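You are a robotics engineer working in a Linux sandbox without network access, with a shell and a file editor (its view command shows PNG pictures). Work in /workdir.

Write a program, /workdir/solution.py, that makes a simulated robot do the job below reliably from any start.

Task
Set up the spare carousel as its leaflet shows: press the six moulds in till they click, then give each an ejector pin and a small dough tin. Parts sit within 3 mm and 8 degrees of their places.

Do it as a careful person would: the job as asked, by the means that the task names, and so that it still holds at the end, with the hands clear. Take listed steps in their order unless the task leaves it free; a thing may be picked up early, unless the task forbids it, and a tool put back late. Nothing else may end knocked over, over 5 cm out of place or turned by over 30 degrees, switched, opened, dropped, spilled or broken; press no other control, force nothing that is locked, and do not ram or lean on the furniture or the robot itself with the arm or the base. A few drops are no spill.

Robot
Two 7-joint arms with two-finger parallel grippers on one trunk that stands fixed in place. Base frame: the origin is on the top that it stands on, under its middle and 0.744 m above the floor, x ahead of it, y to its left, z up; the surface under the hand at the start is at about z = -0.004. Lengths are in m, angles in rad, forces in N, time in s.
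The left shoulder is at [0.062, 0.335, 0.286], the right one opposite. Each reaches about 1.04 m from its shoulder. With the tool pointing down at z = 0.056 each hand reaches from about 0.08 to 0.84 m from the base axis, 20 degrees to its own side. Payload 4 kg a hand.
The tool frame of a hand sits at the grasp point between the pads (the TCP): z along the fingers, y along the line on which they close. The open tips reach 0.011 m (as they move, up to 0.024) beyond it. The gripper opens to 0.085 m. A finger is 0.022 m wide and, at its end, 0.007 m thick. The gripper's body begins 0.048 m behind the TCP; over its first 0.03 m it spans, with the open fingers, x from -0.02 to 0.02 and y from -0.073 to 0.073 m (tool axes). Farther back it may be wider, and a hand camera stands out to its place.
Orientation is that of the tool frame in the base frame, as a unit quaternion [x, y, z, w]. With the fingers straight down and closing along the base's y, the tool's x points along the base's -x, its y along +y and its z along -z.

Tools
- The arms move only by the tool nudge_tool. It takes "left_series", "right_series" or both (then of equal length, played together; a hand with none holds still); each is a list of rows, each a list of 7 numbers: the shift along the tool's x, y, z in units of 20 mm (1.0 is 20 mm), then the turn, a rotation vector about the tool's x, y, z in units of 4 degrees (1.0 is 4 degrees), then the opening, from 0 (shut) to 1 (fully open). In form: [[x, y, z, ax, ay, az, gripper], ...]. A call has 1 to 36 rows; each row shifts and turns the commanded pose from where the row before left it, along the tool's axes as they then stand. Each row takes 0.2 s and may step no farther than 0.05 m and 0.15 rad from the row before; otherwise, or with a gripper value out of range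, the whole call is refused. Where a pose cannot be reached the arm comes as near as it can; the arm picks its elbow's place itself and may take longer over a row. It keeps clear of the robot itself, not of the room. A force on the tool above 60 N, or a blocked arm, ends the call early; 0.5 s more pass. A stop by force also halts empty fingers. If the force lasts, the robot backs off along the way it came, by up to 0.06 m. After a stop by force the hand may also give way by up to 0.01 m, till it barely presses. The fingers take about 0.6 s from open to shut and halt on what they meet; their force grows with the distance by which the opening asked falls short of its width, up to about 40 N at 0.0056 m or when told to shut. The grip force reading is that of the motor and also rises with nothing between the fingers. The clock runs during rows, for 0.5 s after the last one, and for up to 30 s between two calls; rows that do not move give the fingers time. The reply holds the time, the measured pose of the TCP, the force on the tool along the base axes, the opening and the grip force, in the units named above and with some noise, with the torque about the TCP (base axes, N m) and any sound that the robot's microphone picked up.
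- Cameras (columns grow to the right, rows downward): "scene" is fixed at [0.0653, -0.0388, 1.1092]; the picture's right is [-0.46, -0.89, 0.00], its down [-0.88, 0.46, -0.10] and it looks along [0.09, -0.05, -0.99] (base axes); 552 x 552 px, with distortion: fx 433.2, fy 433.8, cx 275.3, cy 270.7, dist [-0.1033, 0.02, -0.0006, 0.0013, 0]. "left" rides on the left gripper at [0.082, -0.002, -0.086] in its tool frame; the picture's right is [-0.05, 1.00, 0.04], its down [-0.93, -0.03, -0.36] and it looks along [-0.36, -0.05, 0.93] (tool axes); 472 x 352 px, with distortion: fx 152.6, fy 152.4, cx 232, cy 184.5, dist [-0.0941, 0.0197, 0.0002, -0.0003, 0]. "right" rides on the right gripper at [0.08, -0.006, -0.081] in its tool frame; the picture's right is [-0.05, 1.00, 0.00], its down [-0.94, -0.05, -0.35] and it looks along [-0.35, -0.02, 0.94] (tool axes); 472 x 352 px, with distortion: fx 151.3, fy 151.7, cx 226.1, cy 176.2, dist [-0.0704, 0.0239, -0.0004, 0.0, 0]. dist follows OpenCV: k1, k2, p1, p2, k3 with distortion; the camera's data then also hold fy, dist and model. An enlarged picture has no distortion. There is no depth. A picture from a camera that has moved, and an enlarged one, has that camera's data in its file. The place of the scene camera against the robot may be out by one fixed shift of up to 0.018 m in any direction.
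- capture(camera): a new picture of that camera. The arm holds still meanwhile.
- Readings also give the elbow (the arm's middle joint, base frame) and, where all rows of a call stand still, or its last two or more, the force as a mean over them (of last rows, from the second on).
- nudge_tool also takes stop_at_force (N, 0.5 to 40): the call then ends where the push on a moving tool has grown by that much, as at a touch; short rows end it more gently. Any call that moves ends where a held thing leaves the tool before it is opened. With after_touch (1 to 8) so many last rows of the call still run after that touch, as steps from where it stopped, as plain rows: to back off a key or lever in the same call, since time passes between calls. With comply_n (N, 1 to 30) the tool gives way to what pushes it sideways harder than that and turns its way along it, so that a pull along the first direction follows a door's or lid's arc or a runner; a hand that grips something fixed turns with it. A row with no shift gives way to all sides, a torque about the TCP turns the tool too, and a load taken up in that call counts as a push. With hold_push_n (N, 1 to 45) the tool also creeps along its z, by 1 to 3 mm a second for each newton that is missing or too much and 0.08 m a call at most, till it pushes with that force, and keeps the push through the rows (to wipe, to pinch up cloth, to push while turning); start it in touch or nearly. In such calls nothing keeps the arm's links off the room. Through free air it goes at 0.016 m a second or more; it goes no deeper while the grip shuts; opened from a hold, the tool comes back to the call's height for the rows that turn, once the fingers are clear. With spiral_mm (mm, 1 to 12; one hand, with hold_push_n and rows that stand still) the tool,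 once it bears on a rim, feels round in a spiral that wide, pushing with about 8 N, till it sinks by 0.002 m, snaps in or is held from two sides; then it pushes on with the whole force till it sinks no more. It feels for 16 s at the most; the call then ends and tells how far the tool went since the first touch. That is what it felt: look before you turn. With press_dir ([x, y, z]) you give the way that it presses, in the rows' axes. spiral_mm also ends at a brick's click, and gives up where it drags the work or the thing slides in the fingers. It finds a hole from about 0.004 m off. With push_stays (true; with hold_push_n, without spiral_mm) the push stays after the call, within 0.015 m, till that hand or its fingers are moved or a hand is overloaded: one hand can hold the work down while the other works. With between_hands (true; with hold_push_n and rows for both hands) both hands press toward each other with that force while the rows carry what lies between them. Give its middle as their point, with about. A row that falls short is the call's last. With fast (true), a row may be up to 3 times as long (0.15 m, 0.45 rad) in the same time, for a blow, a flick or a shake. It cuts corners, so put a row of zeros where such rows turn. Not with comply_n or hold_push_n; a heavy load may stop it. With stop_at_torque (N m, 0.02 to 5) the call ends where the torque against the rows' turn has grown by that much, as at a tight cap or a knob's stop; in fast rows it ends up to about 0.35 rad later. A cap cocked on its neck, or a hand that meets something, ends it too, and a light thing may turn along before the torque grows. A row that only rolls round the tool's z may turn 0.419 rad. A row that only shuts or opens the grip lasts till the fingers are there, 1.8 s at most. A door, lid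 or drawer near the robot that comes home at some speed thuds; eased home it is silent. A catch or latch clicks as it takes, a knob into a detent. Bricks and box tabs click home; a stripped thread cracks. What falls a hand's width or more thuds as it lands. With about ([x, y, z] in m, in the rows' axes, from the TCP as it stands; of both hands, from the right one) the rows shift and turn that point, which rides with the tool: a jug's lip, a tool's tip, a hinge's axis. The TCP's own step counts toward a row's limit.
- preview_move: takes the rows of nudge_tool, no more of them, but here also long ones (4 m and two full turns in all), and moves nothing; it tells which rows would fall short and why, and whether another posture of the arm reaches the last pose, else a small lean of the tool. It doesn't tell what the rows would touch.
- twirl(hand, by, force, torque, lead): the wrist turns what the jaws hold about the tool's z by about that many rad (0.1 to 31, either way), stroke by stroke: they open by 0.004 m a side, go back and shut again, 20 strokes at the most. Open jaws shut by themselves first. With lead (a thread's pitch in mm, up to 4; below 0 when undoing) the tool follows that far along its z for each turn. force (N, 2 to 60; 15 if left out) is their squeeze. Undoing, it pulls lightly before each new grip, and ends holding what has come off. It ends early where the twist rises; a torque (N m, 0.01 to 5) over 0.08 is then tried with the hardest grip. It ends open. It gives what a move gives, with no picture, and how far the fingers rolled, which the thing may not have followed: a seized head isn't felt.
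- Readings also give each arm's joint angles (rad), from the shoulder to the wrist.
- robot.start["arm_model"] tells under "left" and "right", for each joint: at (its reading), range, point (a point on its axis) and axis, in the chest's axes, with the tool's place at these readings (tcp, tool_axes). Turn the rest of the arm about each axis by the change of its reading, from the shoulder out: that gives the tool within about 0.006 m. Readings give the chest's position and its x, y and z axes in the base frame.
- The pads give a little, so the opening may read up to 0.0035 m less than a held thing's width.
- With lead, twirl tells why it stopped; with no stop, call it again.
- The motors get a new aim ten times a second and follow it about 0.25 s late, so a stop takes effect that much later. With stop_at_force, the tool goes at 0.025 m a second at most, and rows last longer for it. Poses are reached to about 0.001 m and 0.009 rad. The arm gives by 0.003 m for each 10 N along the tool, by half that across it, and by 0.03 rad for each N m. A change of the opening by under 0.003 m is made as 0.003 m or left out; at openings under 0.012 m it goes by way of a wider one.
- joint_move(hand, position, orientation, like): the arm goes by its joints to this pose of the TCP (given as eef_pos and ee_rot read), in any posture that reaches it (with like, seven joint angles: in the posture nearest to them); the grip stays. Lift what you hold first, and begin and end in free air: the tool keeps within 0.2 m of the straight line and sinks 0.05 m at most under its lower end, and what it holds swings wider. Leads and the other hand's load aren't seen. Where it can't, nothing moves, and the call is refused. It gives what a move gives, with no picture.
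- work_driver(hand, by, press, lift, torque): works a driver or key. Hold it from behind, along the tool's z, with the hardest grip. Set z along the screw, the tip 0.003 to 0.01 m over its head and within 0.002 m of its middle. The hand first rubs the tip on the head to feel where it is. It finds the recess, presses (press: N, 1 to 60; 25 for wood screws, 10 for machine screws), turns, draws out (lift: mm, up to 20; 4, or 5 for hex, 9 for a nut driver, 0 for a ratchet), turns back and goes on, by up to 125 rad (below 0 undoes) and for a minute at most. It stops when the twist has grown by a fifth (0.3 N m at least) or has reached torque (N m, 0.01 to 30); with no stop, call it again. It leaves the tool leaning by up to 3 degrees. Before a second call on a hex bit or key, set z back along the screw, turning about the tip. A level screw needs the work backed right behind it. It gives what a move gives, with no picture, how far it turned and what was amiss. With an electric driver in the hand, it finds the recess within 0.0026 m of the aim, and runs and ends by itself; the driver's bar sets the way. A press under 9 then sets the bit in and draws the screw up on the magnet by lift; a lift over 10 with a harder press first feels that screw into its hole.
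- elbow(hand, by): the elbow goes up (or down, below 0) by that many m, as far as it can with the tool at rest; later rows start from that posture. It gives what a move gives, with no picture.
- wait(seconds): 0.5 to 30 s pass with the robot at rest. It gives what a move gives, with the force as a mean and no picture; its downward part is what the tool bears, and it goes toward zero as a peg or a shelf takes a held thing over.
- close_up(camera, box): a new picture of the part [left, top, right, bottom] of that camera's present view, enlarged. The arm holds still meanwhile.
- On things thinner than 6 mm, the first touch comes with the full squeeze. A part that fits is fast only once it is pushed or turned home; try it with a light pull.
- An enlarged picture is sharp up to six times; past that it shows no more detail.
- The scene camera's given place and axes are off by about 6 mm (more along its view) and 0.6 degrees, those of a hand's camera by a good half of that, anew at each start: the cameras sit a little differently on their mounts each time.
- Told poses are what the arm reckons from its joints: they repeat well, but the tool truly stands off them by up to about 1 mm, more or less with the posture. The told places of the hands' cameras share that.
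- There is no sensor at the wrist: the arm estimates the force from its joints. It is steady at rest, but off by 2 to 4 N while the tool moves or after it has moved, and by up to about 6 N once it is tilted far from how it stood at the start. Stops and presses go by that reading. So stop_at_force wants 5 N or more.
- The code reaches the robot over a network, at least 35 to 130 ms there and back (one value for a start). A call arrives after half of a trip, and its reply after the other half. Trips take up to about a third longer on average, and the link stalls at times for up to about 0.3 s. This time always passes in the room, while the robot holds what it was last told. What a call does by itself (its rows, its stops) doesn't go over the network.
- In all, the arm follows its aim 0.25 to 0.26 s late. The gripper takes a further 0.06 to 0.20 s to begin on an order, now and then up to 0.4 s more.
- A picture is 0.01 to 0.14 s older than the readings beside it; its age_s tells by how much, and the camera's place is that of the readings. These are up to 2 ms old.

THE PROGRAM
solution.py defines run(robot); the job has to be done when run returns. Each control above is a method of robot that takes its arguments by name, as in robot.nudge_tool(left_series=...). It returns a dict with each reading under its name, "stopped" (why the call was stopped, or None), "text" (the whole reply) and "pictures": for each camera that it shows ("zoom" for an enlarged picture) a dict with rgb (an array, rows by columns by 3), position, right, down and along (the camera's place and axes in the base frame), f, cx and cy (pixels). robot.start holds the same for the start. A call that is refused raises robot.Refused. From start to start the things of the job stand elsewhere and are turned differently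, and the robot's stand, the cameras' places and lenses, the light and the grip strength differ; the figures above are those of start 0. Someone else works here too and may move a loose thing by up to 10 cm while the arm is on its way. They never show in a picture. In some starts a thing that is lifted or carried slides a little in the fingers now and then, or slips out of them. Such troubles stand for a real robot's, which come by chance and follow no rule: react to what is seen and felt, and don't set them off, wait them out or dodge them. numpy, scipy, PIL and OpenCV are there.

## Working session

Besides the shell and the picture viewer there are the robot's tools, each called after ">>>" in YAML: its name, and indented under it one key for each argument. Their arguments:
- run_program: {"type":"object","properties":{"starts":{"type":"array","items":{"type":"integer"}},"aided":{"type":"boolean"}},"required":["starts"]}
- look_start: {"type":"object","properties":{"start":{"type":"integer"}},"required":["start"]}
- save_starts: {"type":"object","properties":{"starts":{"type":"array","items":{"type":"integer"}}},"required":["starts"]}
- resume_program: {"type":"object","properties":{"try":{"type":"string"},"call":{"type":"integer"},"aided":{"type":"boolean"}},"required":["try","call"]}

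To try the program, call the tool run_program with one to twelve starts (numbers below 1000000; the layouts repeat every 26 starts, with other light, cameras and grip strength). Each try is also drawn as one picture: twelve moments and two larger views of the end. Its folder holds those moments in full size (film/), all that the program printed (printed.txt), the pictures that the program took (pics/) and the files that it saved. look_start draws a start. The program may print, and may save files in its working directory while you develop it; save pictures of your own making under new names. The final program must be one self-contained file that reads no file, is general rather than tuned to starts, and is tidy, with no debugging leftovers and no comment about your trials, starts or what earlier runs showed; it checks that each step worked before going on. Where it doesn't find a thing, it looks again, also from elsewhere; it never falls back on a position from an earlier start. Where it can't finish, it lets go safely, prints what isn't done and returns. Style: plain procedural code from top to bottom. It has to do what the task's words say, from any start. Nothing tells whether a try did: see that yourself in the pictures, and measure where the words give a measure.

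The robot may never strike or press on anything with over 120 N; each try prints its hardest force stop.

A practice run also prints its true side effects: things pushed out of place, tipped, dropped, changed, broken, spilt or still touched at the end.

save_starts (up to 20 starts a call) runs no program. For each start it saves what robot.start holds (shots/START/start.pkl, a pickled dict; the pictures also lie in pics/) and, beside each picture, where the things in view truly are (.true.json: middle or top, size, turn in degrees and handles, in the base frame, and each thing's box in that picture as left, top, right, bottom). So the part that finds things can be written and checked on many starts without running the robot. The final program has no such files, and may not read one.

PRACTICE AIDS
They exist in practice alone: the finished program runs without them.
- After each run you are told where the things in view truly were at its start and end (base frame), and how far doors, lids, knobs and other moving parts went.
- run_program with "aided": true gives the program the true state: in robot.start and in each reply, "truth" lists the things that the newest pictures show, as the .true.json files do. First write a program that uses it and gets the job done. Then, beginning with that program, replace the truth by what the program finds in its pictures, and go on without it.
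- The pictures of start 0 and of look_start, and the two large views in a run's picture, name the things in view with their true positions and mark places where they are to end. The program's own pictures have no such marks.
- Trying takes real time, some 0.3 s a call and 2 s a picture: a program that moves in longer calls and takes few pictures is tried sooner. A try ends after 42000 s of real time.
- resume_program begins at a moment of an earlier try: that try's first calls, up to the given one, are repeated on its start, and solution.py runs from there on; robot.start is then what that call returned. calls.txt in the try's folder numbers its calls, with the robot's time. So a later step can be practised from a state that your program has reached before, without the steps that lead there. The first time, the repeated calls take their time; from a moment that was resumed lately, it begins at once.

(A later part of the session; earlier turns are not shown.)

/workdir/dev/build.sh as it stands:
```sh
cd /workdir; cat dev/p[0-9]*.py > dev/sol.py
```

```bash
cd /workdir && cat dev/p6_plan.py dev/p7_job.py dev/log.py
```

```text
# ---------------------------------------------------------------- choosing grips

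def grip_place(job, kind, top, axis, axes):
    """Where the tool stands when it pinches a part."""
    return top - PINCH[kind] * axis - (tip_reach(WIDTH[kind] * job.scale) - BITE[kind]) * axes[..., 2]


def hover_place(place, axes):
    """Where the tool stands to get a good view of a place at which it works."""
    return place - LIFT * axes[..., 2] - 0.012 * axes[..., 0]


def seated_top(job, kind, seat):
    return job.seats[seat] + SEATED_TOP[kind] * job.scale * UP


def best_heading(job, hand, kind, top, axis, lean, columns):
    """Cost and tool axes of the roomiest way to hold a part at this pose with this lean against its axis."""
    if axis[2] > 0.97:
        axes = pointing(np.arange(36) * np.pi / 18, lean)
    else:
        foot, slant = np.arctan2(-axis[1], -axis[0]), np.arccos(axis[2])
        axes = pointing(foot + np.array([0, np.pi]), lean + np.array([slant, -slant]))
    places = grip_place(job, kind, top, axis, axes)
    joints, above = posture(hand, places, axes), posture(hand, places + LIFT * UP, axes)
    usable = within_limits(joints) & within_limits(above) & (abs(joints - above)[:, 4] < 0.8)
    usable &= within_limits(posture(hand, hover_place(places, axes), axes))
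    if not usable.any():
        return np.inf, None
    places, axes, joints = places[usable], axes[usable], joints[usable]
    tight = crowding(hand, joints, hand_spheres(WIDTH[kind] * job.scale + JAW_ROOM), columns)
    cost = (tight ** 2).sum(1) + 0.02 * joints[:, 6] ** 2 + 0.1 * joints[:, 4] ** 2 + 4 * (joints[:, 3] - 2.42).clip(0)
    for failed_hand, failed_place, failed_axes in job.failed:
        alike = (apart(places, failed_place) < 0.02) & (np.abs(axes - failed_axes).max((1, 2)) < 0.35)
        cost += 2.0 * alike * (failed_hand == hand)
    cost[tight.max(1) > 1] = np.inf
    return cost.min(), axes[cost.argmin()]


def choose(job, kind):
    """The part, seat, hand and tool axes to go on with, so that the other parts find seats too; or None."""
    parts = [part for part in job.loose if part.kind == kind]
    seats = [seat for seat in range(6) if job.filled[seat] == KINDS.index(kind)]
    costs, plans = np.full((len(parts), len(seats)), 100.0), {}
    for lean, hand in product(LEANS, job.camera_error):
        parked = posture(other_hand(hand), *parking_pose(job, other_hand(hand)))
        takes = [best_heading(job, hand, kind, part.top, part.axis, lean, obstacles(job, hand, parked, part))
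                 for part in parts]
        puts = [best_heading(job, hand, kind, seated_top(job, kind, seat), UP, lean, obstacles(job, hand, parked, seat))
                for seat in seats]
        for row, column in np.ndindex(costs.shape):
            cost = takes[row][0] + puts[column][0] + 2 * lean ** 2 + 0.5 * abs(lean) + 0.4 * (hand in job.parked)
            if cost < costs[row, column]:
                costs[row, column] = cost
                plans[row, column] = SimpleNamespace(hand=hand, part=parts[row], seat=seats[column], lean=lean,
                                                     take_axes=takes[row][1], put_axes=puts[column][1], cost=cost)
    costs += np.reshape([4 * max(0.55 - part.share, 0) for part in parts], (-1, 1))
    pairs = [pair for pair in zip(*linear_sum_assignment(costs)) if pair in plans]
    return plans[min(pairs, key=lambda pair: costs[pair])] if pairs else None


# ---------------------------------------------------------------- taking and placing

def look_again(job, hand, part, radius):
    """A loose part as a new picture shows it; None if it is no longer there."""
    picture = look(job, hand, around(part.top, radius))
    forget(job, part)
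    top, share = fit_upright(picture, part.kind, job.scale, part.top, 0.012)
    if share > 0.3 and right_colour(picture, part.kind, top):
        remember(job, SimpleNamespace(kind=part.kind, top=top, axis=UP, share=share))
    notice(job, picture)
    return next((other for other in job.loose if other.kind == part.kind and apart(other.top, part.top) < 0.018), None)


def has_room(job, hand, part, axes):
    joints = posture(hand, grip_place(job, part.kind, part.top, part.axis, axes), axes)
    columns = obstacles(job, hand, job.now[other_hand(hand) + "_joint angles"], part)
    return crowding(hand, joints, hand_spheres(job.opening[hand]), columns).max() <= 1


def holding(job, hand, kind):
    return job.now[hand + "_opening"] > job.opening[hand] + 0.4 * SQUEEZE[kind]


def take(job, plan):
    """Pinch a part and lift it; True if it is in the fingers."""
    hand, part, axes, kind = plan.hand, plan.part, plan.take_axes, plan.part.kind
    place = grip_place(job, kind, part.top, part.axis, axes)
    job.failed.append((hand, place, axes))
    park(job, other_hand(hand))
    set_jaws(job, hand, WIDTH[kind] * job.scale + JAW_ROOM)
    if not travel(job, hand, hover_place(place, axes), axes):
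        return False
    for radius, above in ((0.075, 0.035), (0.045, 0.0)):
        part = look_again(job, hand, part, radius)
        if part is None or not has_room(job, hand, part, axes):
            break
        place = grip_place(job, kind, part.top, part.axis, axes)
        slide(job, hand, place + (above + 0.018) * UP, axes, 0.01)
        if lower(job, hand, place + above * UP, axes, 6) > 0.003:
            break
    else:
        set_jaws(job, hand, WIDTH[kind] * job.scale - SQUEEZE[kind])
        if abs(job.now[hand + "_opening"] - WIDTH[kind] * job.scale) < 0.002:
            here, turned = tool_pose(job.now, hand)
            job.held = SimpleNamespace(hand=hand, kind=kind, top=(part.top - here) @ turned * [1, 0, 1],
                                       axis=part.axis @ turned)
            job.failed.pop()
            forget(job, part)
        else:
            set_jaws(job, hand, WIDTH[kind] * job.scale + JAW_ROOM)
    slide(job, hand, place + CARRY_HEIGHT * job.scale * UP, axes, 0.015)
    return still_held(job)


def still_held(job):
    if job.held and not holding(job, job.held.hand, job.held.kind):
        job.held = None
    return job.held is not None


def aim(job, plan):
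    """The tool's pose that seats the held part, from a picture of the part and of its place."""
    held = job.held
    here, turned = tool_pose(job.now, held.hand)
    under = "seat" if held.kind == "mould" else "mould"
    top, axis, target = here + turned @ held.top, turned @ held.axis, seated_top(job, under, plan.seat)
    picture = look(job, held.hand, [around(top, 0.035), around(target, 0.04)])
    slips = np.array(list(product(np.arange(-9, 10) * 0.001, np.arange(-6, 13) * 0.001, np.arange(-8, 9) * 0.05)))
    tops = top + slips[:, :2] @ turned[:, [0, 2]].T
    top, axis, share = fit_pose(picture, held.kind, job.scale, tops,
                                Rotation.from_rotvec(slips[:, 2:] * turned[:, 1]).apply(axis))
    found, target_share = fit_upright(picture, under, job.scale, target, 0.004)
    print("AIM held exp", held.top * 1000, "got", (top - here) @ turned * 1000, "axis", held.axis, axis @ turned, "share %.2f" % share, "target", (found - target) @ turned * 1000, "%.2f" % target_share)
    if share > 0.3:
        held.top, held.axis = (top - here) @ turned, axis @ turned
    if target_share > 0.3:
        target = found
    tilt = np.cross(plan.put_axes @ held.axis, UP)
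    axes = Rotation.from_rotvec(tilt * (np.linalg.norm(tilt) > 0.04)).as_matrix() @ plan.put_axes
    return np.r_[target[:2], seated_top(job, held.kind, plan.seat)[2]] - axes @ held.top, axes


def press(job, hand):
    """Push down harder step by step till there is a click, then ease off; True if it clicked."""
    step = np.r_[-0.003 * UP @ tool_pose(job.now, hand)[1], np.zeros(3)]
    count = 0
    while not job.clicked and count < 9 and job.now[hand + "_wrist_force"][2] < 48:
        count += 1
        if not nudge(job, hand, [step]):
            return job.clicked
    if count:
        nudge(job, hand, [-step] * count)
    return job.clicked


def insert_mould(job, hand, place, axes):
    """Feel the mould's spigot into its seat and press it home; True if it is in the seat."""
    job.clicked = False
    if lower(job, hand, place, axes, 10, 0.002) > 0.0035 and still_held(job):
        nudge(job, hand, np.zeros((3, 6)), hold_push_n=12, spiral_mm=4, press_dir=(-UP @ axes).tolist())
    if job.now[hand + "_eef_pos"][2] > place[2] + 0.0035 or not still_held(job):
        return False
    press(job, hand)
    return True


def set_in(job, hand, place, axes, seat):
    """Lower a pin or a tin into its mould as far as the fingers can go; True if nothing was in the way."""
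    corner = place[2] + tip_reach(job.now[hand + "_opening"]) * axes[2, 2] - 0.011 * abs(axes[2, 0])
    short = max(seated_top(job, "mould", seat)[2] + 0.0012 - corner, 0)
    return lower(job, hand, place + short * UP, axes, 5, 0.002) < 0.003


def is_seated(job, hand, kind, seat):
    """Whether a picture shows the part straight and at its depth in its place."""
    top = seated_top(job, kind, seat)
    picture = look(job, hand, around(top, 0.042))
    found, share = fit_upright(picture, kind, job.scale, top, 0.004)
    posed, axis, share2 = fit_pose(picture, kind, job.scale, found, UP)
    print("SEATED", kind, (found - top) * 1000, "%.2f" % share, (posed - top) * 1000, axis, "%.2f" % share2)
    return share > 0.3 and apart(found, top) < 0.003


def put(job, plan):
    """Bring the held part to its seat, leave it there and check it; True if it is seated."""
    hand, kind, axes = plan.hand, job.held.kind, plan.put_axes
    top = seated_top(job, kind, plan.seat)
    over = np.r_[top[:2], bench_height(job) + (CARRY_HEIGHT + HEIGHT[kind]) * job.scale] - axes @ job.held.top
    behind = over - (0.04 + 0.06 * axes[2, 0]) * unit(axes[:, 0] * [1, 1, 0])
    stand = behind if within_limits(posture(hand, behind, axes)) else over
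    if not travel(job, hand, stand, axes) or not still_held(job):
        return False
    for _ in range(3):
        place, axes = aim(job, plan)
        slide(job, hand, np.r_[place[:2], max(over[2], place[2] + ENTRY[kind] + 0.01)], axes, 0.015)
        slide(job, hand, place + ENTRY[kind] * UP, axes, 0.008)
        inside = insert_mould(job, hand, place, axes) if kind == "mould" else set_in(job, hand, place, axes, plan.seat)
        if inside:
            set_jaws(job, hand, WIDTH[kind] * job.scale + 0.008)
            job.held = None
        rise(job, hand, ENTRY[kind] + 0.025)
        if not still_held(job):
            slide(job, hand, hover_place(place, axes), axes)
            return is_seated(job, hand, kind, plan.seat) and (kind != "mould" or job.clicked)
        slide(job, hand, stand, plan.put_axes)
    return False


# ---------------------------------------------------------------- the job

def missing(job, kind):
    """How many more loose parts of a kind are needed than are known."""
    return sum(count <= KINDS.index(kind) for count in job.filled) - sum(part.kind == kind for part in job.loose)


def search(job, kind, near):
    """Look for missing parts: around a place, and with none left, over the whole work place from new sides."""
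    hand = min(job.camera_error, key=lambda hand: abs(apart(near, SHOULDER[hand]) - 0.4) + 0.1 * (hand in job.parked))
    for turn in (0, 1.5, -1.5):
        picture = missing(job, kind) > 0 and view_from_above(job, hand, near, 0.14, 0.25, turn)
        if picture:
            notice(job, picture)
    for hand, bearing, place in stations(job, (75, 45, 15, -15, -45, -75, -105, -135, -165)):
        if not any(part.kind == kind for part in job.loose):
            park(job, other_hand(hand))
            set_jaws(job, hand, FULL_OPENING)
            if travel(job, hand, place, pointing(bearing - SIDE[hand] * np.pi / 2)):
                for picture in tiles(job, hand, bearing, place):
                    notice(job, picture)


def fill(job, kind):
    """Give every seat its part of this kind; True if all have it."""
    for _ in range(14):
        plan = choose(job, kind)
        if plan is None:
            search(job, kind, job.middle)
            plan = choose(job, kind)
        if plan is None:
            break
        if take(job, plan) and put(job, plan):
            job.filled[plan.seat] += 1
        elif not still_held(job):
            search(job, kind, np.r_[job.now[plan.hand + "_eef_pos"][:2], bench_height(job)])
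        if job.held or min(job.filled) > KINDS.index(kind):
            break
    return min(job.filled) > KINDS.index(kind)


def run(robot):
    job = SimpleNamespace(robot=robot, now=robot.start, clicked=False, held=None, parked=set(), camera_error={},
                          opening=dict.fromkeys(SIDE, FULL_OPENING), scale=1.0, middle=None, seats=np.zeros((6, 3)),
                          filled=[0] * 6, loose=[], clutter=np.zeros((0, 4)), failed=[])
    if not explore(job):
        print("Not done: the carousel wasn't found.")
        return
    for kind in KINDS:
        if not fill(job, kind):
            break
    for hand in SIDE:
        park(job, hand)
    for index, kind in enumerate(KINDS):
        lacking = sum(count <= index for count in job.filled)
        if lacking:
            print(f"Not done: {lacking} of the six seats lack their {kind}.")


# ---- dev logging
np.set_printoptions(precision=4, suppress=True, linewidth=200)
_command = command
_N = [0]
def command(job, control, **a):
    _N[0] += 1
    hand = a.get("hand") or ("left" if "left_series" in a else "right")
    rows = a.get(hand + "_series")
    what = "jm %s q %s" % (np.array(a["position"]), np.round(a["like"], 2)) if "like" in a else "nudge n%d d%s g%.1f %s" % (len(rows), np.round(np.sum(rows, 0)[:3] * 20, 1), rows[-1][6] * 85, {k: v for k, v in a.items() if "series" not in k and "dir" not in k} or "") if rows else str(a)
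    try:
        ok = _command(job, control, **a)
    except job.robot.Refused as e:
        print("  !! REFUSED", hand, what, e)
        raise
    r = job.now
    x = [l for l in r["text"].split("\n") if not l.startswith(("t:", "left_", "right_", "chest", "left joints", "right joints"))]
    x = [l[:18] + "..force" if "changed by as much" in l else l for l in x]
    print("   #%d %.0f %s %s -> %s F%s op %.1f/%.0f q3 %.2f %s" % (_N[0], r["t"], hand[0], what, np.array(r[hand + "_eef_pos"]), r[hand + "_wrist_force"], r[hand + "_opening"] * 1000, r[hand + "_grasp_force"], r[hand + "_joint angles"][2], x or ""))
    return ok
def _wrap(name, before=None, after=None):
    f = globals().get(name)
    def g(*a, **k):
        if before: before(*a, **k)
        r = f(*a, **k)
        if after: after(r, *a, **k)
        return r
    if f: globals()[name] = g
def _count(*a, **k): _N[0] += 1
def _loose(job): return " | ".join(k + " " + " ".join("%d,%d(%.2f%s)" % (p.top[0] * 1000, p.top[1] * 1000, p.share, "" if p.axis[2] > .97 else " ax%s" % np.round(p.axis, 2)) for p in job.loose if p.kind == k) for k in KINDS)
_S = {}
def _save(job):
    import pickle, copy
    _S[_N[0]] = copy.deepcopy({k: v for k, v in vars(job).items() if k not in ("robot", "now")} | {"now": {k: v for k, v in job.now.items() if k != "pictures"}})
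_wrap("capture", _count)
_wrap("look", _count, lambda r, job, *a: (print("   #%d look" % _N[0]), _save(job)))
_wrap("explore", None, lambda r, job: print("EXPLORED", r, job.middle, "scale %.4f" % job.scale, job.camera_error, "\nLOOSE", _loose(job)))
_wrap("choose", None, lambda p, job, kind: (_save(job), print("PLAN #%d" % _N[0], kind, job.filled, *((p.hand, p.part.top, "seat", p.seat, "lean %.0f cost %.2f" % (np.degrees(p.lean), p.cost)) if p else ("NONE", _loose(job))))))
_wrap("take", None, lambda r, job, *a: r or print("TAKE FAILED #%d" % _N[0], _loose(job)))
_wrap("put", None, lambda r, job, *a: r or print("PUT FAILED #%d" % _N[0]))
_wrap("travel", None, lambda r, job, hand, place, axes: r or print("TRAVEL FAILED #%d" % _N[0], hand, place))
_wrap("look_again", None, lambda r, job, hand, part, *a: print("  AGAIN", *(("d", (r.top - part.top) @ tool_pose(job.now, hand)[1] * 1000, "%.2f" % r.share) if r else ("GONE",))))
_wrap("search", lambda job, kind, *a: missing(job, kind) > 0 and print("SEARCH #%d" % _N[0], kind, *a))
_fill = fill
def fill(job, kind):
    r = _fill(job, kind)
    if not r: print("STAGE FAILED", kind)
    return r or (GO_ON and not job.held)
GO_ON = True
_run = run
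def run(robot):
    import traceback, pickle
    try:
        _run(robot)
    except Exception:
        traceback.print_exc(file=__import__("sys").stdout)
        print("CRASH")
    pickle.dump(_S, open("states.pkl", "wb"))
    print("END #%d" % _N[0])
    print("=" * 1500)
```

```bash
cd /workdir && cat dev/t.py dev/show.py dev/ev.py dev/ed.py dev/mk.sh; ls runs | tail -40; ls dev
```

```text
import sys,json,glob,os,time,pickle
sys.path.insert(0,'/workdir/dev'); os.system('sh /workdir/dev/build.sh')
import sol as S
from sol import *
np.set_printoptions(precision=4,suppress=True,linewidth=170)
def load(f,hand=None):
    f=f[:-4] if f.endswith('.png') else f
    c=json.load(open(f+'.json')); c['rgb']=cv2.imread(f+'.png')[:,:,::-1].copy(); p=as_picture(c,hand); p.name=f.split('/')[-1]; return p
def draw(pic,kind,scale,top,axis=UP,im=None,k=2,col=(0,0,255)):
    if im is None: im=cv2.resize(pic.rgb[:,:,::-1],None,fx=k,fy=k,interpolation=cv2.INTER_CUBIC)
    pts,_=visible_edges(kind,*view_of(pic,top,axis)); ac=unit(np.cross(axis,pic.place-top)); F=np.stack([np.cross(ac,axis),ac,axis])
    for u in project(pic,top+scale*pts@F): cv2.circle(im,tuple(int(x) for x in np.round(((u+.5)*k-.5)*8)),6,col,-1,cv2.LINE_AA,3)
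    return im
def mont(ims,cols,out='dev/v/b.png'):
    ims=list(ims)
    while len(ims)%cols: ims.append(ims[0]*0)
    cv2.imwrite(out,np.vstack([np.hstack(ims[i:i+cols]) for i in range(0,len(ims),cols)]))
import re
class Run:
    """pictures and job states of a logged run, by call number"""
    def __init__(s,name):
        s.dir=d='/workdir/runs/'+name; s.name=name
        s.states=pickle.load(open(d+'/states.pkl','rb')); s.log=open(d+'/printed.txt').read().split('\n')
        files=sorted(glob.glob(d+'/pics/*_zoom.png'),key=lambda f:int(f.split('/')[-1].split('_')[0]))
        s.looks={}; hand=None; kind=None; k=0
        for i,l in enumerate(s.log):
            m=re.match(r'   #\d+ \d+ ([lr]) ',l)
            if m: hand={'l':'left','r':'right'}[m[1]]
            if l.startswith('PLAN'): kind=l.split()[2]; m=re.search(r'seat (\d)',l); seat=int(m[1]) if m else None
            m=re.match(r'   #(\d+) look',l)
            if m:
                what=s.log[i+1].split()[0] if not s.log[i+1].startswith('   #') else ''
                s.looks[int(m[1])]=SimpleNamespace(n=int(m[1]),file=files[k] if k<len(files) else None,hand=hand,kind=kind,what=what,seat=seat if kind else None,line=s.log[i+1]); k+=1
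    def job(s,n): return SimpleNamespace(**s.states[n])
    def pic(s,n):
        L=s.looks[n]; return correct(load(L.file,L.hand),s.states[n]['camera_error'].get(L.hand,np.zeros(6)))
def truth(start):
    T={}
    for s in [start]+[int(x) for x in os.listdir('/workdir/shots') if int(x)%26==start%26]:
        for f in glob.glob(f'/workdir/shots/{s}/pics/*.true.json'):
            for t in json.load(open(f))['things']:
                k=t['name'].split()[-1]; c=np.array(t['centre'])
                if not any(apart(c,o)<0.012 for o in T.get(k,[])): T.setdefault(k,[]).append(c)
    return T
from t import *
ims=[]
for a in sys.argv[2:]:
    if 'start' in a: R=Run(a); continue
    im=cv2.imread(R.looks[int(a)].file); cv2.putText(im,R.name+' #'+a,(3,14),0,0.5,(0,0,255),1); ims.append(cv2.resize(im,(472,352)))
mont(ims,int(sys.argv[1]),'/workdir/dev/v/b.png')
"""events of logged runs: python3 dev/ev.py 010 [start]"""
import sys,glob,re
for d in sorted(glob.glob('/workdir/runs/%s_start%s'%(sys.argv[1],sys.argv[2] if len(sys.argv)>2 else '*')),key=lambda d:int(d.split('start')[1])):
    print('==',d.split('/')[-1]); plan=''; last=None; rep=0
    for l in open(d+'/printed.txt').read().split('\n'):
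        out=None
        if l.startswith('PLAN'):
            plan=re.sub(r'\[\d, .*?\] ','',l)[5:]; plan=re.sub(r'(\.\d\d\d)\d','\\1',plan)
            if 'NONE' in l: out=l[:200]
        elif l.startswith('   #'):
            m=re.search(r"q3 \S+ (\[.*)",l)
            if m and not re.fullmatch(r"\[('heard: snap'|'stopped in row.{0,7}force'|, )*\]",m[1]): out=l.split()[0]+' '+' '.join(l.split()[2:4])+' '+m[1][:170]
        elif l.startswith(('TAKE FAILED','PUT FAILED')): out=' '.join(l.split()[:3])+'  <- '+plan
        elif l.startswith('  AGAIN GONE'): out='gone'
        elif l.strip() and not l.startswith(('  AGAIN','AIM','SEATED','EXPLORED','LOOSE','  .')): out=l[:150]
        if out: print('  ',out)
def sub(f,a,b):
    f='/workdir/dev/'+f
    s=open(f).read(); assert s.count(a)==1,(f,a,s.count(a)); open(f,'w').write(s.replace(a,b))
def redef(f,name,text):
    """replace a whole top-level function"""
    import re
    f='/workdir/dev/'+f; s=open(f).read()
    m=re.search(r'^def %s\(.*?(?=\n\n\n|\n*\Z)'%name,s,re.S|re.M); assert m,name
    open(f,'w').write(s[:m.start()]+text.strip('\n')+s[m.end():] if text.strip() else s[:m.start()].rstrip('\n')+s[m.end():])
cd /workdir; cat dev/p[0-9]*.py dev/log.py > solution.py; python3 -m pyflakes solution.py 2>/dev/null; python3 -c "import solution"; wc -l dev/p[0-9]*.py | tail -1
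003_start0
005_start0
006_start0
007_start0
007_start16
007_start7
008_start0
008_start15
008_start16
008_start20
008_start24
008_start3
008_start8
008_start9
009_start0
009_start20
009_start3
010_start0
010_start20
010_start3
011_start1
011_start10
011_start11
011_start12
011_start13
011_start14
011_start2
011_start4
011_start5
011_start6
base.py
build.sh
cal.pkl
cal.py
cal2.py
clouds.pkl
ed.py
ev.py
jobs.pkl
k0.py
k1.py
log.py
m.py
mast.py
mast2.py
meas0.py
mk.sh
mont.py
p1_head.py
p2_vision.py
p3_arm.py
p4_move.py
p5_survey.py
p6_plan.py
p7_job.py
pf0.py
pf1.py
pf2.py
pf3.py
pins.npy
pl0.py
pn0.pkl
pn0.py
pn1.py
prof.py
prof2.py
prof3.py
show.py
sol.py
sv0.py
sv1.py
sv2.py
sv3.py
sv4.py
t.py
tr.py
v
```

```bash
cd /workdir && sed -i "s/'LOOSE','  \.'))/'LOOSE','  .','====='))/" dev/ev.py && python3 dev/ev.py 011; cat dev/build.sh; ls runs/011_start10
```

```text
== 011_start1
   gone
   TAKE FAILED #365  <- #352 pin left [ 0.164 -0.238  0.034] seat 2 lean -12 cost 0.95
   gone
   TAKE FAILED #388  <- #383 pin left [0.357 0.492 0.034] seat 2 lean 12 cost 1.39
   PLAN #388 pin [2, 2, 1, 2, 2, 2] NONE mould  | pin 858,-219(0.41) | tin 460,-310(0.52) 363,-346(0.51) 504,-398(0.49) 422,-427(0.54) 294,-385(0.53) 328,-449(0.62)
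   PLAN #388 pin [2, 2, 1, 2, 2, 2] NONE mould  | pin 858,-219(0.41) | tin 460,-310(0.52) 363,-346(0.51) 504,-398(0.49) 422,-427(0.54) 294,-385(0.53) 328,-449(0.62)
   STAGE FAILED pin
   PLAN #495 tin [3, 3, 1, 3, 3, 3] NONE mould  | pin 858,-219(0.41) | tin 504,-398(0.49)
   PLAN #495 tin [3, 3, 1, 3, 3, 3] NONE mould  | pin 858,-219(0.41) | tin 504,-398(0.49)
   STAGE FAILED tin
   Not done: 1 of the six seats lack their pin.
   Not done: 1 of the six seats lack their tin.
   END #498
== 011_start2
   gone
   TAKE FAILED #337  <- #332 pin right [0.329 0.005 0.030] seat 5 lean 0 cost 0.48
   END #475
== 011_start4
   TAKE FAILED #183  <- #171 mould left [0.404 0.423 0.030] seat 0 lean 0 cost 0.00
   END #532
== 011_start5
   #158 l jm ['heard: thud', 'stopped (left hand): the held thing left the tool; the commanded pose is now the measured one']
   TRAVEL FAILED #158 left [ 0.2305 -0.066   0.1293]
   PUT FAILED #158  <- #147 mould left [0.417 0.237 0.027] seat 2 lean 0 cost 0.00
   SEARCH #158 mould [ 0.3344  0.0264 -0.0064]
   #276 r nudge ['heard: thud']
   TAKE FAILED #276  <- #261 mould right [0.098 0.168 0.027] seat 4 lean 0 cost 0.43
   SEARCH #276 mould [ 0.0967  0.1682 -0.0064]
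   #277 r jm ['stopped (right hand): the held thing left the tool; the commanded pose is now the measured one']
   TRAVEL FAILED #277 right [0.0949 0.1433 0.25  ]
   PUT FAILED #551  <- #531 tin right [ 0.303 -0.429  0.014] seat 3 lean -12 cost 0.19
   SEARCH #551 tin [ 0.2573 -0.177  -0.0064]
   PLAN #603 tin [3, 3, 3, 2, 3, 3] NONE mould  | pin 514,-231(0.39) | tin 
   SEARCH #603 tin [ 0.3173 -0.145   0.0396]
   PLAN #654 tin [3, 3, 3, 2, 3, 3] NONE mould  | pin 514,-231(0.39) | tin 
   STAGE FAILED tin
   Not done: 1 of the six seats lack their tin.
   END #655
== 011_start6
   PUT FAILED #146  <- #117 mould left [ 0.155 -0.154  0.027] seat 4 lean 0 cost 0.00
   SEARCH #146 mould [ 0.3722 -0.2196 -0.0066]
   #273 r nudge ['the right tool went since the first touch: [-0.0027, -0.0004, -0.0001]']
   #281 r nudge ['the right tool went since the first touch: [-0.0025, -0.0011, 0.0]']
   #289 r nudge ['the right tool went since the first touch: [-0.0027, 0.0009, 0.0001]']
   PUT FAILED #291  <- #255 mould right [0.241 0.122 0.027] seat 4 lean 0 cost 0.00
   STAGE FAILED mould
   Not done: 2 of the six seats lack their mould.
   Not done: 6 of the six seats lack their pin.
   Not done: 6 of the six seats lack their tin.
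   END #293
== 011_start10
   gone
   TAKE FAILED #237  <- #229 mould left [0.192  0.124 0.030] seat 0 lean -12 cost 0.19
   SEARCH #237 mould [ 0.1932  0.1229 -0.0046]
   #311 r nudge ['right hand out of reach, approached as far as the arm can: row 7 (row 7: joint 4 at its end (1 is at the shoulder); short by 0.003 m and 0.07 rad)']
   #312 r nudge ['right hand out of reach, approached as far as the arm can: row 1 (row 1: joint 4 at its end (1 is at the shoulder); short by 0.006 m and 0.035 rad)']
   #313 r nudge ['right hand out of reach, approached as far as the arm can: row 4 (row 4: joint 4 at its end (1 is at the shoulder); short by 0.003 m and 0.017 rad)']
   #317 r nudge ['right hand out of reach, approached as far as the arm can: row 7 (row 7: joint 4 at its end (1 is at the shoulder); short by 0.003 m and 0.07 rad)']
   #318 r nudge ['right hand out of reach, approached as far as the arm can: row 1 (row 1: joint 4 at its end (1 is at the shoulder); short by 0.007 m and 0.035 rad)']
   #319 r nudge ['right hand out of reach, approached as far as the arm can: row 2 (row 2: joint 4 at its end (1 is at the shoulder); short by 0.003 m and 0.017 rad)']
   #323 r nudge ['right hand out of reach, approached as far as the arm can: row 7 (row 7: joint 4 at its end (1 is at the shoulder); short by 0.003 m and 0.07 rad)']
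   #324 r nudge ['right hand out of reach, approached as far as the arm can: row 1 (row 1: joint 4 at its end (1 is at the shoulder); short by 0.007 m and 0.035 rad)']
   #325 r nudge ['right hand out of reach, approached as far as the arm can: row 2 (row 2: joint 4 at its end (1 is at the shoulder); short by 0.003 m and 0.017 rad)']
   PUT FAILED #327  <- #298 pin right [0.208 0.012 0.034] seat 1 lean 0 cost 0.20
   STAGE FAILED pin
   Not done: 6 of the six seats lack their pin.
   Not done: 6 of the six seats lack their tin.
   END #329
== 011_start11
   #320 r nudge ['right hand out of reach, approached as far as the arm can: row 7 (row 7: joint 4 at its end (1 is at the shoulder); short by 0.005 m and 0.087 rad)']
   #321 r nudge ['right hand out of reach, approached as far as the arm can: row 1 (row 1: joint 4 at its end (1 is at the shoulder); short by 0.007 m and 0.017 rad)']
   #322 r nudge ['right hand out of reach, approached as far as the arm can: row 6 (row 6: joint 4 at its end (1 is at the shoulder); short by 0.003 m and 0.017 rad)']
   #326 r nudge ['right hand out of reach, approached as far as the arm can: row 7 (row 7: joint 4 at its end (1 is at the shoulder); short by 0.003 m and 0.07 rad)']
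   #327 r nudge ['right hand out of reach, approached as far as the arm can: row 1 (row 1: joint 4 at its end (1 is at the shoulder); short by 0.007 m and 0.052 rad)']
   #328 r nudge ['right hand out of reach, approached as far as the arm can: row 6 (row 6: joint 4 at its end (1 is at the shoulder); short by 0.003 m and 0.017 rad)']
   #332 r nudge ['right hand out of reach, approached as far as the arm can: row 8 (row 8: joint 4 at its end (1 is at the shoulder); short by 0.003 m and 0.07 rad)']
   #333 r nudge ['right hand out of reach, approached as far as the arm can: row 1 (row 1: joint 4 at its end (1 is at the shoulder); short by 0.006 m and 0.017 rad)']
   #334 r nudge ['right hand out of reach, approached as far as the arm can: row 3 (row 3: joint 4 at its end (1 is at the shoulder); short by 0.004 m and 0.017 rad)']
   PUT FAILED #336  <- #307 pin right [0.326 0.090 0.028] seat 5 lean 0 cost 0.25
   STAGE FAILED pin
   Not done: 5 of the six seats lack their pin.
   Not done: 6 of the six seats lack their tin.
   END #337
== 011_start12
   PUT FAILED #292  <- #262 mould left [0.141 0.096 0.028] seat 5 lean -12 cost 0.25
   SEARCH #292 mould [ 0.373  -0.3131 -0.0034]
   PLAN #351 mould [1, 1, 1, 1, 1, 0] NONE mould  | pin 92,-102(0.51) 157,-155(0.56) 500,46(0.50) 386,-174(0.64) 163,-200(0.48) 154,-250(0.55) | tin 242,-634(0.54) 259,-549(0.55) 202,-513(0.52) 106,-570(
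   SEARCH #351 mould [ 0.2975 -0.2772  0.0395]
   PLAN #406 mould [1, 1, 1, 1, 1, 0] NONE mould  | pin 92,-102(0.57) 501,46(0.53) 157,-156(0.39) 387,-174(0.62) 163,-200(0.44) 154,-250(0.55) | tin 240,-634(0.52) 257,-549(0.56) 202,-513(0.53) 106,-572(
   STAGE FAILED mould
   gone
   TAKE FAILED #457  <- #450 pin right [ 0.092 -0.102  0.032] seat 2 lean -12 cost 0.92
   SEARCH #457 pin [ 0.0946 -0.1012 -0.0034]
   PLAN #527 pin [2, 2, 2, 2, 2, 0] NONE mould  | pin  | tin 240,-634(0.52) 257,-549(0.56) 202,-513(0.53) 106,-572(0.54) 152,-614(0.54) 109,-498(0.49)
   SEARCH #527 pin [ 0.2975 -0.2772  0.0395]
   PLAN #576 pin [2, 2, 2, 2, 2, 0] NONE mould  | pin  | tin 258,-550(0.54) 240,-634(0.56) 201,-513(0.52) 106,-571(0.53) 152,-614(0.56) 108,-498(0.50)
   STAGE FAILED pin
   PLAN #682 tin [3, 3, 3, 3, 3, 0] NONE mould  | pin  | tin 108,-498(0.50)
   PLAN #682 tin [3, 3, 3, 3, 3, 0] NONE mould  | pin  | tin 108,-498(0.50)
   STAGE FAILED tin
   Not done: 1 of the six seats lack their mould.
   Not done: 1 of the six seats lack their pin.
   Not done: 1 of the six seats lack their tin.
   END #684
== 011_start13
   PUT FAILED #233  <- #203 mould left [0.413 0.016 0.027] seat 5 lean 12 cost 0.19
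   SEARCH #233 mould [ 0.3311 -0.2942 -0.006 ]
   gone
   TAKE FAILED #254  <- #245 mould right [0.125 0.146 0.027] seat 5 lean 0 cost 0.01
   SEARCH #254 mould [ 0.1259  0.145  -0.006 ]
   #281 r nudge ['the right tool went since the first touch: [-0.0007, -0.0029, 0.0002]']
   #290 r nudge ['the right tool went since the first touch: [0.0021, 0.0027, 0.0003]']
   #298 r nudge ['the right tool went since the first touch: [-0.0006, 0.0009, 0.0]']
   PUT FAILED #300  <- #262 mould right [ 0.560 -0.01    0.027] seat 5 lean 0 cost 0.02
   STAGE FAILED mould
   Not done: 3 of the six seats lack their mould.
   Not done: 6 of the six seats lack their pin.
   Not done: 6 of the six seats lack their tin.
   END #302
== 011_start14
   PUT FAILED #387  <- #355 pin right [0.452 0.079 0.030] seat 5 lean 0 cost 0.47
   STAGE FAILED pin
   Not done: 2 of the six seats lack their pin.
   Not done: 6 of the six seats lack their tin.
   END #391
cd /workdir; cat dev/p[0-9]*.py > dev/sol.py
calls.txt
film
film.png
pics
printed.txt
solution.py
states.pkl
```

View /workdir/start0/pics/000_scene.png

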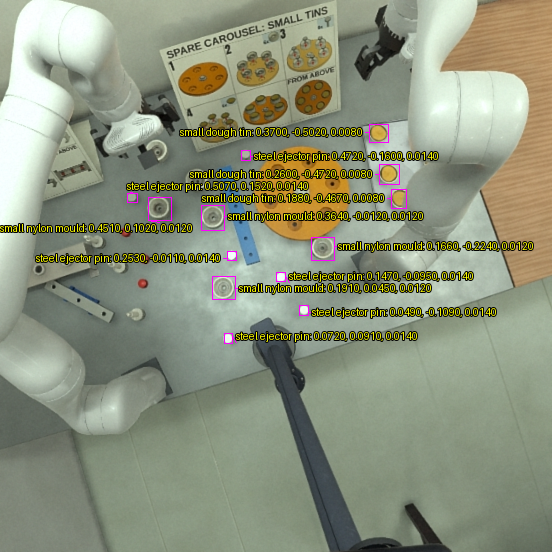

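```bash
cd /workdir && p(){ awk -v a="#$2 " -v b="#$3 " 'index($0,"   " a){f=1} f{print} index($0,"   " b){getline; print; exit}' runs/$1/printed.txt | cut -c1-220; }; p 011_start6 126 146; p 011_start12 272 292;  p 011_start13 213 233
```

```text
   #126 205 l nudge n2 d[0. 0. 0.] g44.9  -> [ 0.1547 -0.1551  0.0344] F[-0.6, 1.2, 0.0] op 57.2/42 q3 0.00 
   #127 207 l nudge n7 d[ -0.    0.3 -94.6] g44.9  -> [ 0.1543 -0.1551  0.1286] F[-0.4, 0.6, -2.7] op 57.2/42 q3 -0.01 
   #128 209 l jm [ 0.3581 -0.1953  0.1292] q [ 1.05  0.85  0.    1.13 -0.    1.16 -0.01] -> [ 0.3585 -0.195   0.1287] F[-2.1, 0.3, -0.6] op 57.2/42 q3 -0.02 
   #129 look
AIM held exp [-0.0445  0.      6.7524] got [-0.0483  0.0836  6.7524] axis [ 0.  0. -1.] [-0.005  -0.0002 -1.    ] share 0.63 target [-0.1365  0.0368  0.    ] 0.59
   #130 212 l nudge n3 d[39.9  0.4 -0.5] g44.9  -> [ 0.3772 -0.2299  0.1292] F[-1.9, -0.3, -2.4] op 57.2/42 q3 -0.01 
   #131 214 l nudge n6 d[ 0.4 -0.9 42.9] g44.9  -> [ 0.3789 -0.2303  0.087 ] F[-1.5, 0.1, -1.1] op 57.2/41 q3 -0.01 
   #132 216 l nudge n8 d[-0.9  0.4 14.7] g44.9 {'stop_at_force': 10} -> [ 0.378  -0.2298  0.0736] F[-0.3, 0.0, 1.0] op 57.2/42 q3 -0.02 
   #133 217 l nudge n1 d[0. 0. 3.] g44.9  -> [ 0.3781 -0.23    0.0736] F[-0.8, 1.1, 5.1] op 57.2/41 q3 -0.02 
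   #134 217 l nudge n1 d[0. 0. 3.] g44.9  -> [ 0.3784 -0.2303  0.0734] F[-2.0, 3.2, 9.7] op 57.2/42 q3 -0.02 
   #135 218 l nudge n1 d[0. 0. 3.] g44.9  -> [ 0.3783 -0.2303  0.0734] F[-2.0, 3.4, 13.4] op 57.2/42 q3 -0.02 
   #136 219 l nudge n1 d[0. 0. 3.] g44.9  -> [ 0.3783 -0.2303  0.0733] F[-3.1, 5.3, 17.6] op 57.2/42 q3 -0.02 
   #137 220 l nudge n1 d[0. 0. 3.] g44.9  -> [ 0.3784 -0.2304  0.0731] F[-4.3, 7.2, 21.7] op 57.2/42 q3 -0.02 
   #138 221 l nudge n1 d[0. 0. 3.] g44.9  -> [ 0.3785 -0.2308  0.072 ] F[-4.1, 7.8, 24.2] op 57.2/42 q3 -0.01 
   #139 222 l nudge n1 d[0. 0. 3.] g44.9  -> [ 0.3792 -0.2316  0.0695] F[-4.0, 8.2, 24.6] op 56.8/41 q3 -0.02 
   #140 222 l nudge n1 d[0. 0. 3.] g44.9  -> [ 0.3792 -0.2317  0.0691] F[-5.1, 10.0, 27.5] op 56.8/42 q3 -0.01 
   #141 223 l nudge n1 d[0. 0. 3.] g44.9  -> [ 0.3791 -0.232   0.0691] F[-6.0, 11.5, 31.6] op 56.8/42 q3 -0.01 
   #142 226 l nudge n9 d[  0.   0. -27.] g44.9  -> [ 0.3787 -0.2309  0.0717] F[2.6, -3.6, -2.5] op 56.8/42 q3 -0.02 
   #143 227 l nudge n2 d[0. 0. 0.] g64.9  -> [ 0.3786 -0.231   0.072 ] F[0.9, -0.1, -1.9] op 64.8/0 q3 -0.02 
   #144 228 l nudge n2 d[  0.3   0.  -39. ] g64.9  -> [ 0.3778 -0.2295  0.1115] F[-0.1, -0.1, -2.4] op 64.8/0 q3 -0.02 
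   #145 230 l nudge n4 d[-11.4  -0.2 -60.9] g64.9  -> [ 0.3722 -0.2196  0.1724] F[1.7, 0.7, -2.8] op 64.8/0 q3 -0.02 
   #146 look
SEATED mould [-0.9  0.5  0. ] 0.69 [-0.6989  0.1101  1.2848] [0. 0. 1.] 0.69
   #272 394 l nudge n6 d[-17.6   0.8 -86.5] g41.0  -> [0.1426 0.0914 0.1239] F[-0.2, 0.2, -1.2] op 52.5/50 q3 -0.06 
   #273 397 l jm [ 0.2546 -0.1829  0.1326] q [ 1.14  0.78 -0.03  1.28 -0.09  1.17 -0.91] -> [ 0.2548 -0.1828  0.1329] F[-1.2, 0.2, -0.7] op 52.5/50 q3 -0.03 
   #274 400 l jm [ 0.3434 -0.3383  0.1238] q [ 1.08  1.22  0.    0.36 -0.21  1.52 -1.77] -> [ 0.3435 -0.3382  0.1235] F[-0.4, 2.1, 0.3] op 52.5/49 q3 0.02 
   #275 look
AIM held exp [-0.9369  0.      7.3904] got [-2.2434 -0.0771  8.7013] axis [-0.2063  0.0035 -0.9785] [-0.2063  0.0035 -0.9785] share 0.47 target [ 0.4445 -0.0753 -0.0961] 0.51
   #276 403 l nudge n2 d[28.7  0.  -6.5] g41.0  -> [ 0.3655 -0.3195  0.1246] F[-1.5, -0.8, 0.8] op 52.5/50 q3 0.03 
   #277 404 l nudge n5 d[ 8.5  0.2 37.8] g41.0  -> [ 0.3662 -0.3192  0.0849] F[-1.7, 0.6, 0.6] op 52.5/49 q3 0.02 
   #278 406 l nudge n7 d[ 2.5 -0.  12.8] g41.0 {'stop_at_force': 10} -> [ 0.3666 -0.319   0.0725] F[-0.3, 0.4, 1.9] op 51.5/48 q3 0.02 
   #279 407 l nudge n1 d[0.6 0.  2.9] g41.0  -> [ 0.3666 -0.3194  0.0724] F[-2.0, 2.8, 5.5] op 51.5/47 q3 0.02 
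   #280 408 l nudge n1 d[0.6 0.  2.9] g41.0  -> [ 0.3665 -0.3194  0.0723] F[-2.9, 5.2, 9.1] op 51.5/47 q3 0.02 
   #281 409 l nudge n1 d[0.6 0.  2.9] g41.0  -> [ 0.3665 -0.3194  0.0723] F[-3.3, 6.3, 11.6] op 51.5/48 q3 0.02 
   #282 409 l nudge n1 d[0.6 0.  2.9] g41.0  -> [ 0.3666 -0.3193  0.0722] F[-4.0, 7.7, 15.2] op 51.5/48 q3 0.02 
   #283 410 l nudge n1 d[0.6 0.  2.9] g41.0  -> [ 0.3667 -0.3193  0.0721] F[-4.5, 9.5, 19.0] op 51.5/47 q3 0.02 
   #284 411 l nudge n1 d[0.6 0.  2.9] g41.0  -> [ 0.3667 -0.3192  0.0721] F[-5.3, 11.3, 23.1] op 51.5/47 q3 0.02 
   #285 412 l nudge n1 d[0.6 0.  2.9] g41.0  -> [ 0.3668 -0.3192  0.0721] F[-6.2, 12.9, 26.6] op 51.5/47 q3 0.02 
   #286 412 l nudge n1 d[0.6 0.  2.9] g41.0  -> [ 0.3668 -0.3192  0.072 ] F[-6.8, 14.5, 30.6] op 51.5/48 q3 0.02 
   #287 413 l nudge n1 d[0.6 0.  2.9] g41.0  -> [ 0.3668 -0.3192  0.0718] F[-7.6, 16.4, 34.3] op 51.5/48 q3 0.02 
   #288 416 l nudge n9 d[ -5.5  -0.1 -26.4] g41.0  -> [ 0.3665 -0.3193  0.0722] F[-1.0, 0.7, 2.0] op 51.5/47 q3 0.02 
   #289 417 l nudge n2 d[0. 0. 0.] g61.0  -> [ 0.3665 -0.3193  0.0722] F[-0.6, 0.3, 1.4] op 60.8/0 q3 0.02 
   #290 418 l nudge n2 d[ -7.9  -0.  -38.2] g61.0  -> [ 0.3666 -0.3189  0.112 ] F[0.1, 0.8, 0.3] op 60.8/0 q3 0.03 
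   #291 419 l nudge n4 d[ -4.2   0.1 -60.6] g61.0  -> [ 0.373  -0.3131  0.1713] F[0.2, 2.1, -0.3] op 60.8/0 q3 0.03 
   #292 look
SEATED mould [ 0.15 -0.85  0.  ] 0.66 [ 0.4133 -0.5457  0.6102] [-0.0032  0.0038  1.    ] 0.67
   #213 310 l nudge n7 d[ 20.1   0.1 -91.3] g44.2  -> [0.4129 0.0175 0.1275] F[-0.6, 0.9, -2.6] op 57.3/48 q3 0.00 
   #214 312 l jm [ 0.2564 -0.1214  0.158 ] q [ 1.15  0.46  0.    1.81 -0.02  0.66  0.09] -> [ 0.2561 -0.1221  0.1581] F[-1.0, 1.0, 0.0] op 57.3/47 q3 -0.02 
   #215 314 l jm [ 0.3235 -0.2758  0.128 ] q [ 1.15  0.84  0.    1.18 -0.02  0.91  0.08] -> [ 0.3231 -0.276   0.1274] F[-0.8, 0.5, -1.1] op 57.3/48 q3 -0.02 
   #216 look
AIM held exp [1.9711 0.     7.0843] got [2.2938 0.4145 7.463 ] axis [ 0.2114 -0.001  -0.9774] [ 0.2067 -0.0013 -0.9784] share 0.61 target [0.6188 0.0161 0.1299] 0.62
   #217 317 l nudge n4 d[51.6 -0.9 10.3] g44.2  -> [ 0.3425 -0.3244  0.1283] F[-1.9, 0.2, -1.1] op 57.3/48 q3 -0.01 
   #218 319 l nudge n6 d[-8.4  0.8 41.4] g44.2  -> [ 0.342  -0.3251  0.0858] F[-2.1, 0.5, -0.1] op 57.3/48 q3 -0.01 
   #219 321 l nudge n7 d[-2.8  0.1 13.4] g44.2 {'stop_at_force': 10} -> [ 0.3422 -0.3257  0.0733] F[-1.7, 0.4, 0.9] op 57.3/48 q3 -0.02 
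   #220 322 l nudge n1 d[-0.6 -0.   2.9] g44.2  -> [ 0.3422 -0.3258  0.0732] F[-2.9, 3.0, 4.7] op 57.3/48 q3 -0.02 
   #221 322 l nudge n1 d[-0.6 -0.   2.9] g44.2  -> [ 0.3422 -0.3258  0.0731] F[-3.5, 4.7, 8.3] op 57.3/48 q3 -0.02 
   #222 323 l nudge n1 d[-0.6 -0.   2.9] g44.2  -> [ 0.3422 -0.3259  0.0731] F[-4.4, 6.9, 12.2] op 57.3/48 q3 -0.02 
   #223 324 l nudge n1 d[-0.6 -0.   2.9] g44.2  -> [ 0.3422 -0.326   0.0731] F[-5.3, 8.9, 16.0] op 57.3/48 q3 -0.02 
   #224 325 l nudge n1 d[-0.6 -0.   2.9] g44.2  -> [ 0.3422 -0.326   0.073 ] F[-5.5, 9.0, 18.8] op 57.3/48 q3 -0.02 
   #225 325 l nudge n1 d[-0.6 -0.   2.9] g44.2  -> [ 0.3425 -0.3264  0.0723] F[-6.8, 12.4, 23.3] op 57.3/48 q3 -0.02 
   #226 326 l nudge n1 d[-0.6 -0.   2.9] g44.2  -> [ 0.3426 -0.3266  0.0719] F[-6.5, 12.2, 24.6] op 57.3/48 q3 -0.02 
   #227 327 l nudge n1 d[-0.6 -0.   2.9] g44.2  -> [ 0.3428 -0.3275  0.0694] F[-5.3, 12.1, 24.8] op 57.3/48 q3 -0.02 
   #228 328 l nudge n1 d[-0.6 -0.   2.9] g44.2  -> [ 0.3431 -0.3279  0.0689] F[-5.6, 12.7, 27.1] op 57.3/48 q3 -0.02 
   #229 330 l nudge n9 d[  5.5   0.  -26.4] g44.2  -> [ 0.3427 -0.3264  0.0717] F[0.8, -1.5, -1.5] op 57.3/48 q3 -0.02 
   #230 331 l nudge n2 d[0. 0. 0.] g64.2  -> [ 0.3422 -0.3256  0.0727] F[-0.6, 0.9, -0.8] op 64.4/0 q3 -0.02 
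   #231 332 l nudge n2 d[  8.2  -0.  -38.1] g64.2  -> [ 0.3417 -0.3254  0.1116] F[-1.0, 0.6, -0.6] op 64.4/0 q3 0.01 
   #232 333 l nudge n4 d[-20.3  -0.2 -61.4] g64.2  -> [ 0.3311 -0.2942  0.167 ] F[-1.2, -1.0, -1.3] op 64.4/0 q3 0.01 
   #233 look
SEATED mould [ 0.45 -0.25  0.  ] 0.67 [ 0.4546 -0.3998  0.9462] [-0.0045 -0.0021  1.    ] 0.67
```

```bash
cd /workdir/dev && grep -B1 -h "^AIM" ../runs/011_start10/printed.txt | tail -9 | cut -c1-230; grep -B1 -h "^AIM" ../runs/011_start11/printed.txt | tail -12 | cut -c1-230;  grep -B1 -h "^AIM" ../runs/011_start14/printed.txt | tail -12 | cut -c1-230
```

```text
--
   #310 look
AIM held exp [-0.3955  0.     15.0076] got [-2.836  -0.2667 17.4348] axis [ 0.0056 -0.001  -1.    ] [ 0.5618  0.1406 -0.8153] share 0.49 target [-0.102  -0.3458 -0.0009] 0.57
--
   #316 look
AIM held exp [-2.836  -0.2667 17.4348] got [-1.2617 -0.2654 15.2536] axis [ 0.5618  0.1406 -0.8153] [ 0.611   0.0288 -0.7911] share 0.49 target [-0.063  -0.3139 -0.0003] 0.61
--
   #322 look
AIM held exp [-1.2617 -0.2654 15.2536] got [-2.8301 -0.2423 17.7179] axis [ 0.611   0.0288 -0.7911] [ 0.6024  0.0131 -0.7981] share 0.47 target [ 0.1049 -0.4347  0.0003] 0.61
--
   #300 look
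AIM held exp [-0.3734 -0.     14.6556] got [-0.9952  0.0066 15.491 ] axis [-0.0002 -0.0089 -1.    ] [ 0.0147 -0.0089 -0.9999] share 0.53 target [ 0.1281  0.1536 -0.0007] 0.60
--
   #319 look
AIM held exp [-0.0707 -0.     14.7525] got [-0.3667  0.2155 12.5923] axis [ 0.0059  0.0057 -1.    ] [ 0.5541  0.0229 -0.8321] share 0.44 target [-0.2087 -0.2376 -0.0005] 0.61
--
   #325 look
AIM held exp [-0.3667  0.2155 12.5923] got [-2.4879  0.3515 17.1595] axis [ 0.5541  0.0229 -0.8321] [ 0.6785  0.0656 -0.7316] share 0.43 target [-0.0552 -0.2048 -0.0007] 0.61
--
   #331 look
AIM held exp [-2.4879  0.3515 17.1595] got [-0.1062  0.2747 12.5753] axis [ 0.6785  0.0656 -0.7316] [ 0.5635  0.0158 -0.826 ] share 0.48 target [ 0.4035 -0.4028 -0.0007] 0.60
--
   #348 look
AIM held exp [ 0.4291 -0.     14.7793] got [ 0.4659  0.6817 15.3673] axis [ 0.0002  0.0028 -1.    ] [ 0.021   0.0289 -0.9994] share 0.58 target [0.3076 0.1337 0.    ] 0.61
--
   #367 look
AIM held exp [ 0.0319 -0.     14.8794] got [-6.1327  0.2608 22.2853] axis [ 0.  0. -1.] [ 0.5838  0.0368 -0.811 ] share 0.45 target [0.0822 0.1351 0.0002] 0.62
--
   #374 look
AIM held exp [-6.1327  0.2608 22.2853] got [-7.4539  0.1874 24.0925] axis [ 0.5838  0.0368 -0.811 ] [ 0.5956  0.0573 -0.8012] share 0.43 target [ 0.0189  0.2113 -0.0006] 0.61
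--
   #381 look
AIM held exp [-7.4539  0.1874 24.0925] got [-3.3862  0.9709 19.091 ] axis [ 0.5956  0.0573 -0.8012] [ 0.5703  0.0394 -0.8205] share 0.46 target [0.2883 0.4351 0.0038] 0.62
```

```bash
cd /workdir/dev && python3 show.py 2 011_start10 310 011_start11 300 319 011_start14 367
```

```text
(no output)
```

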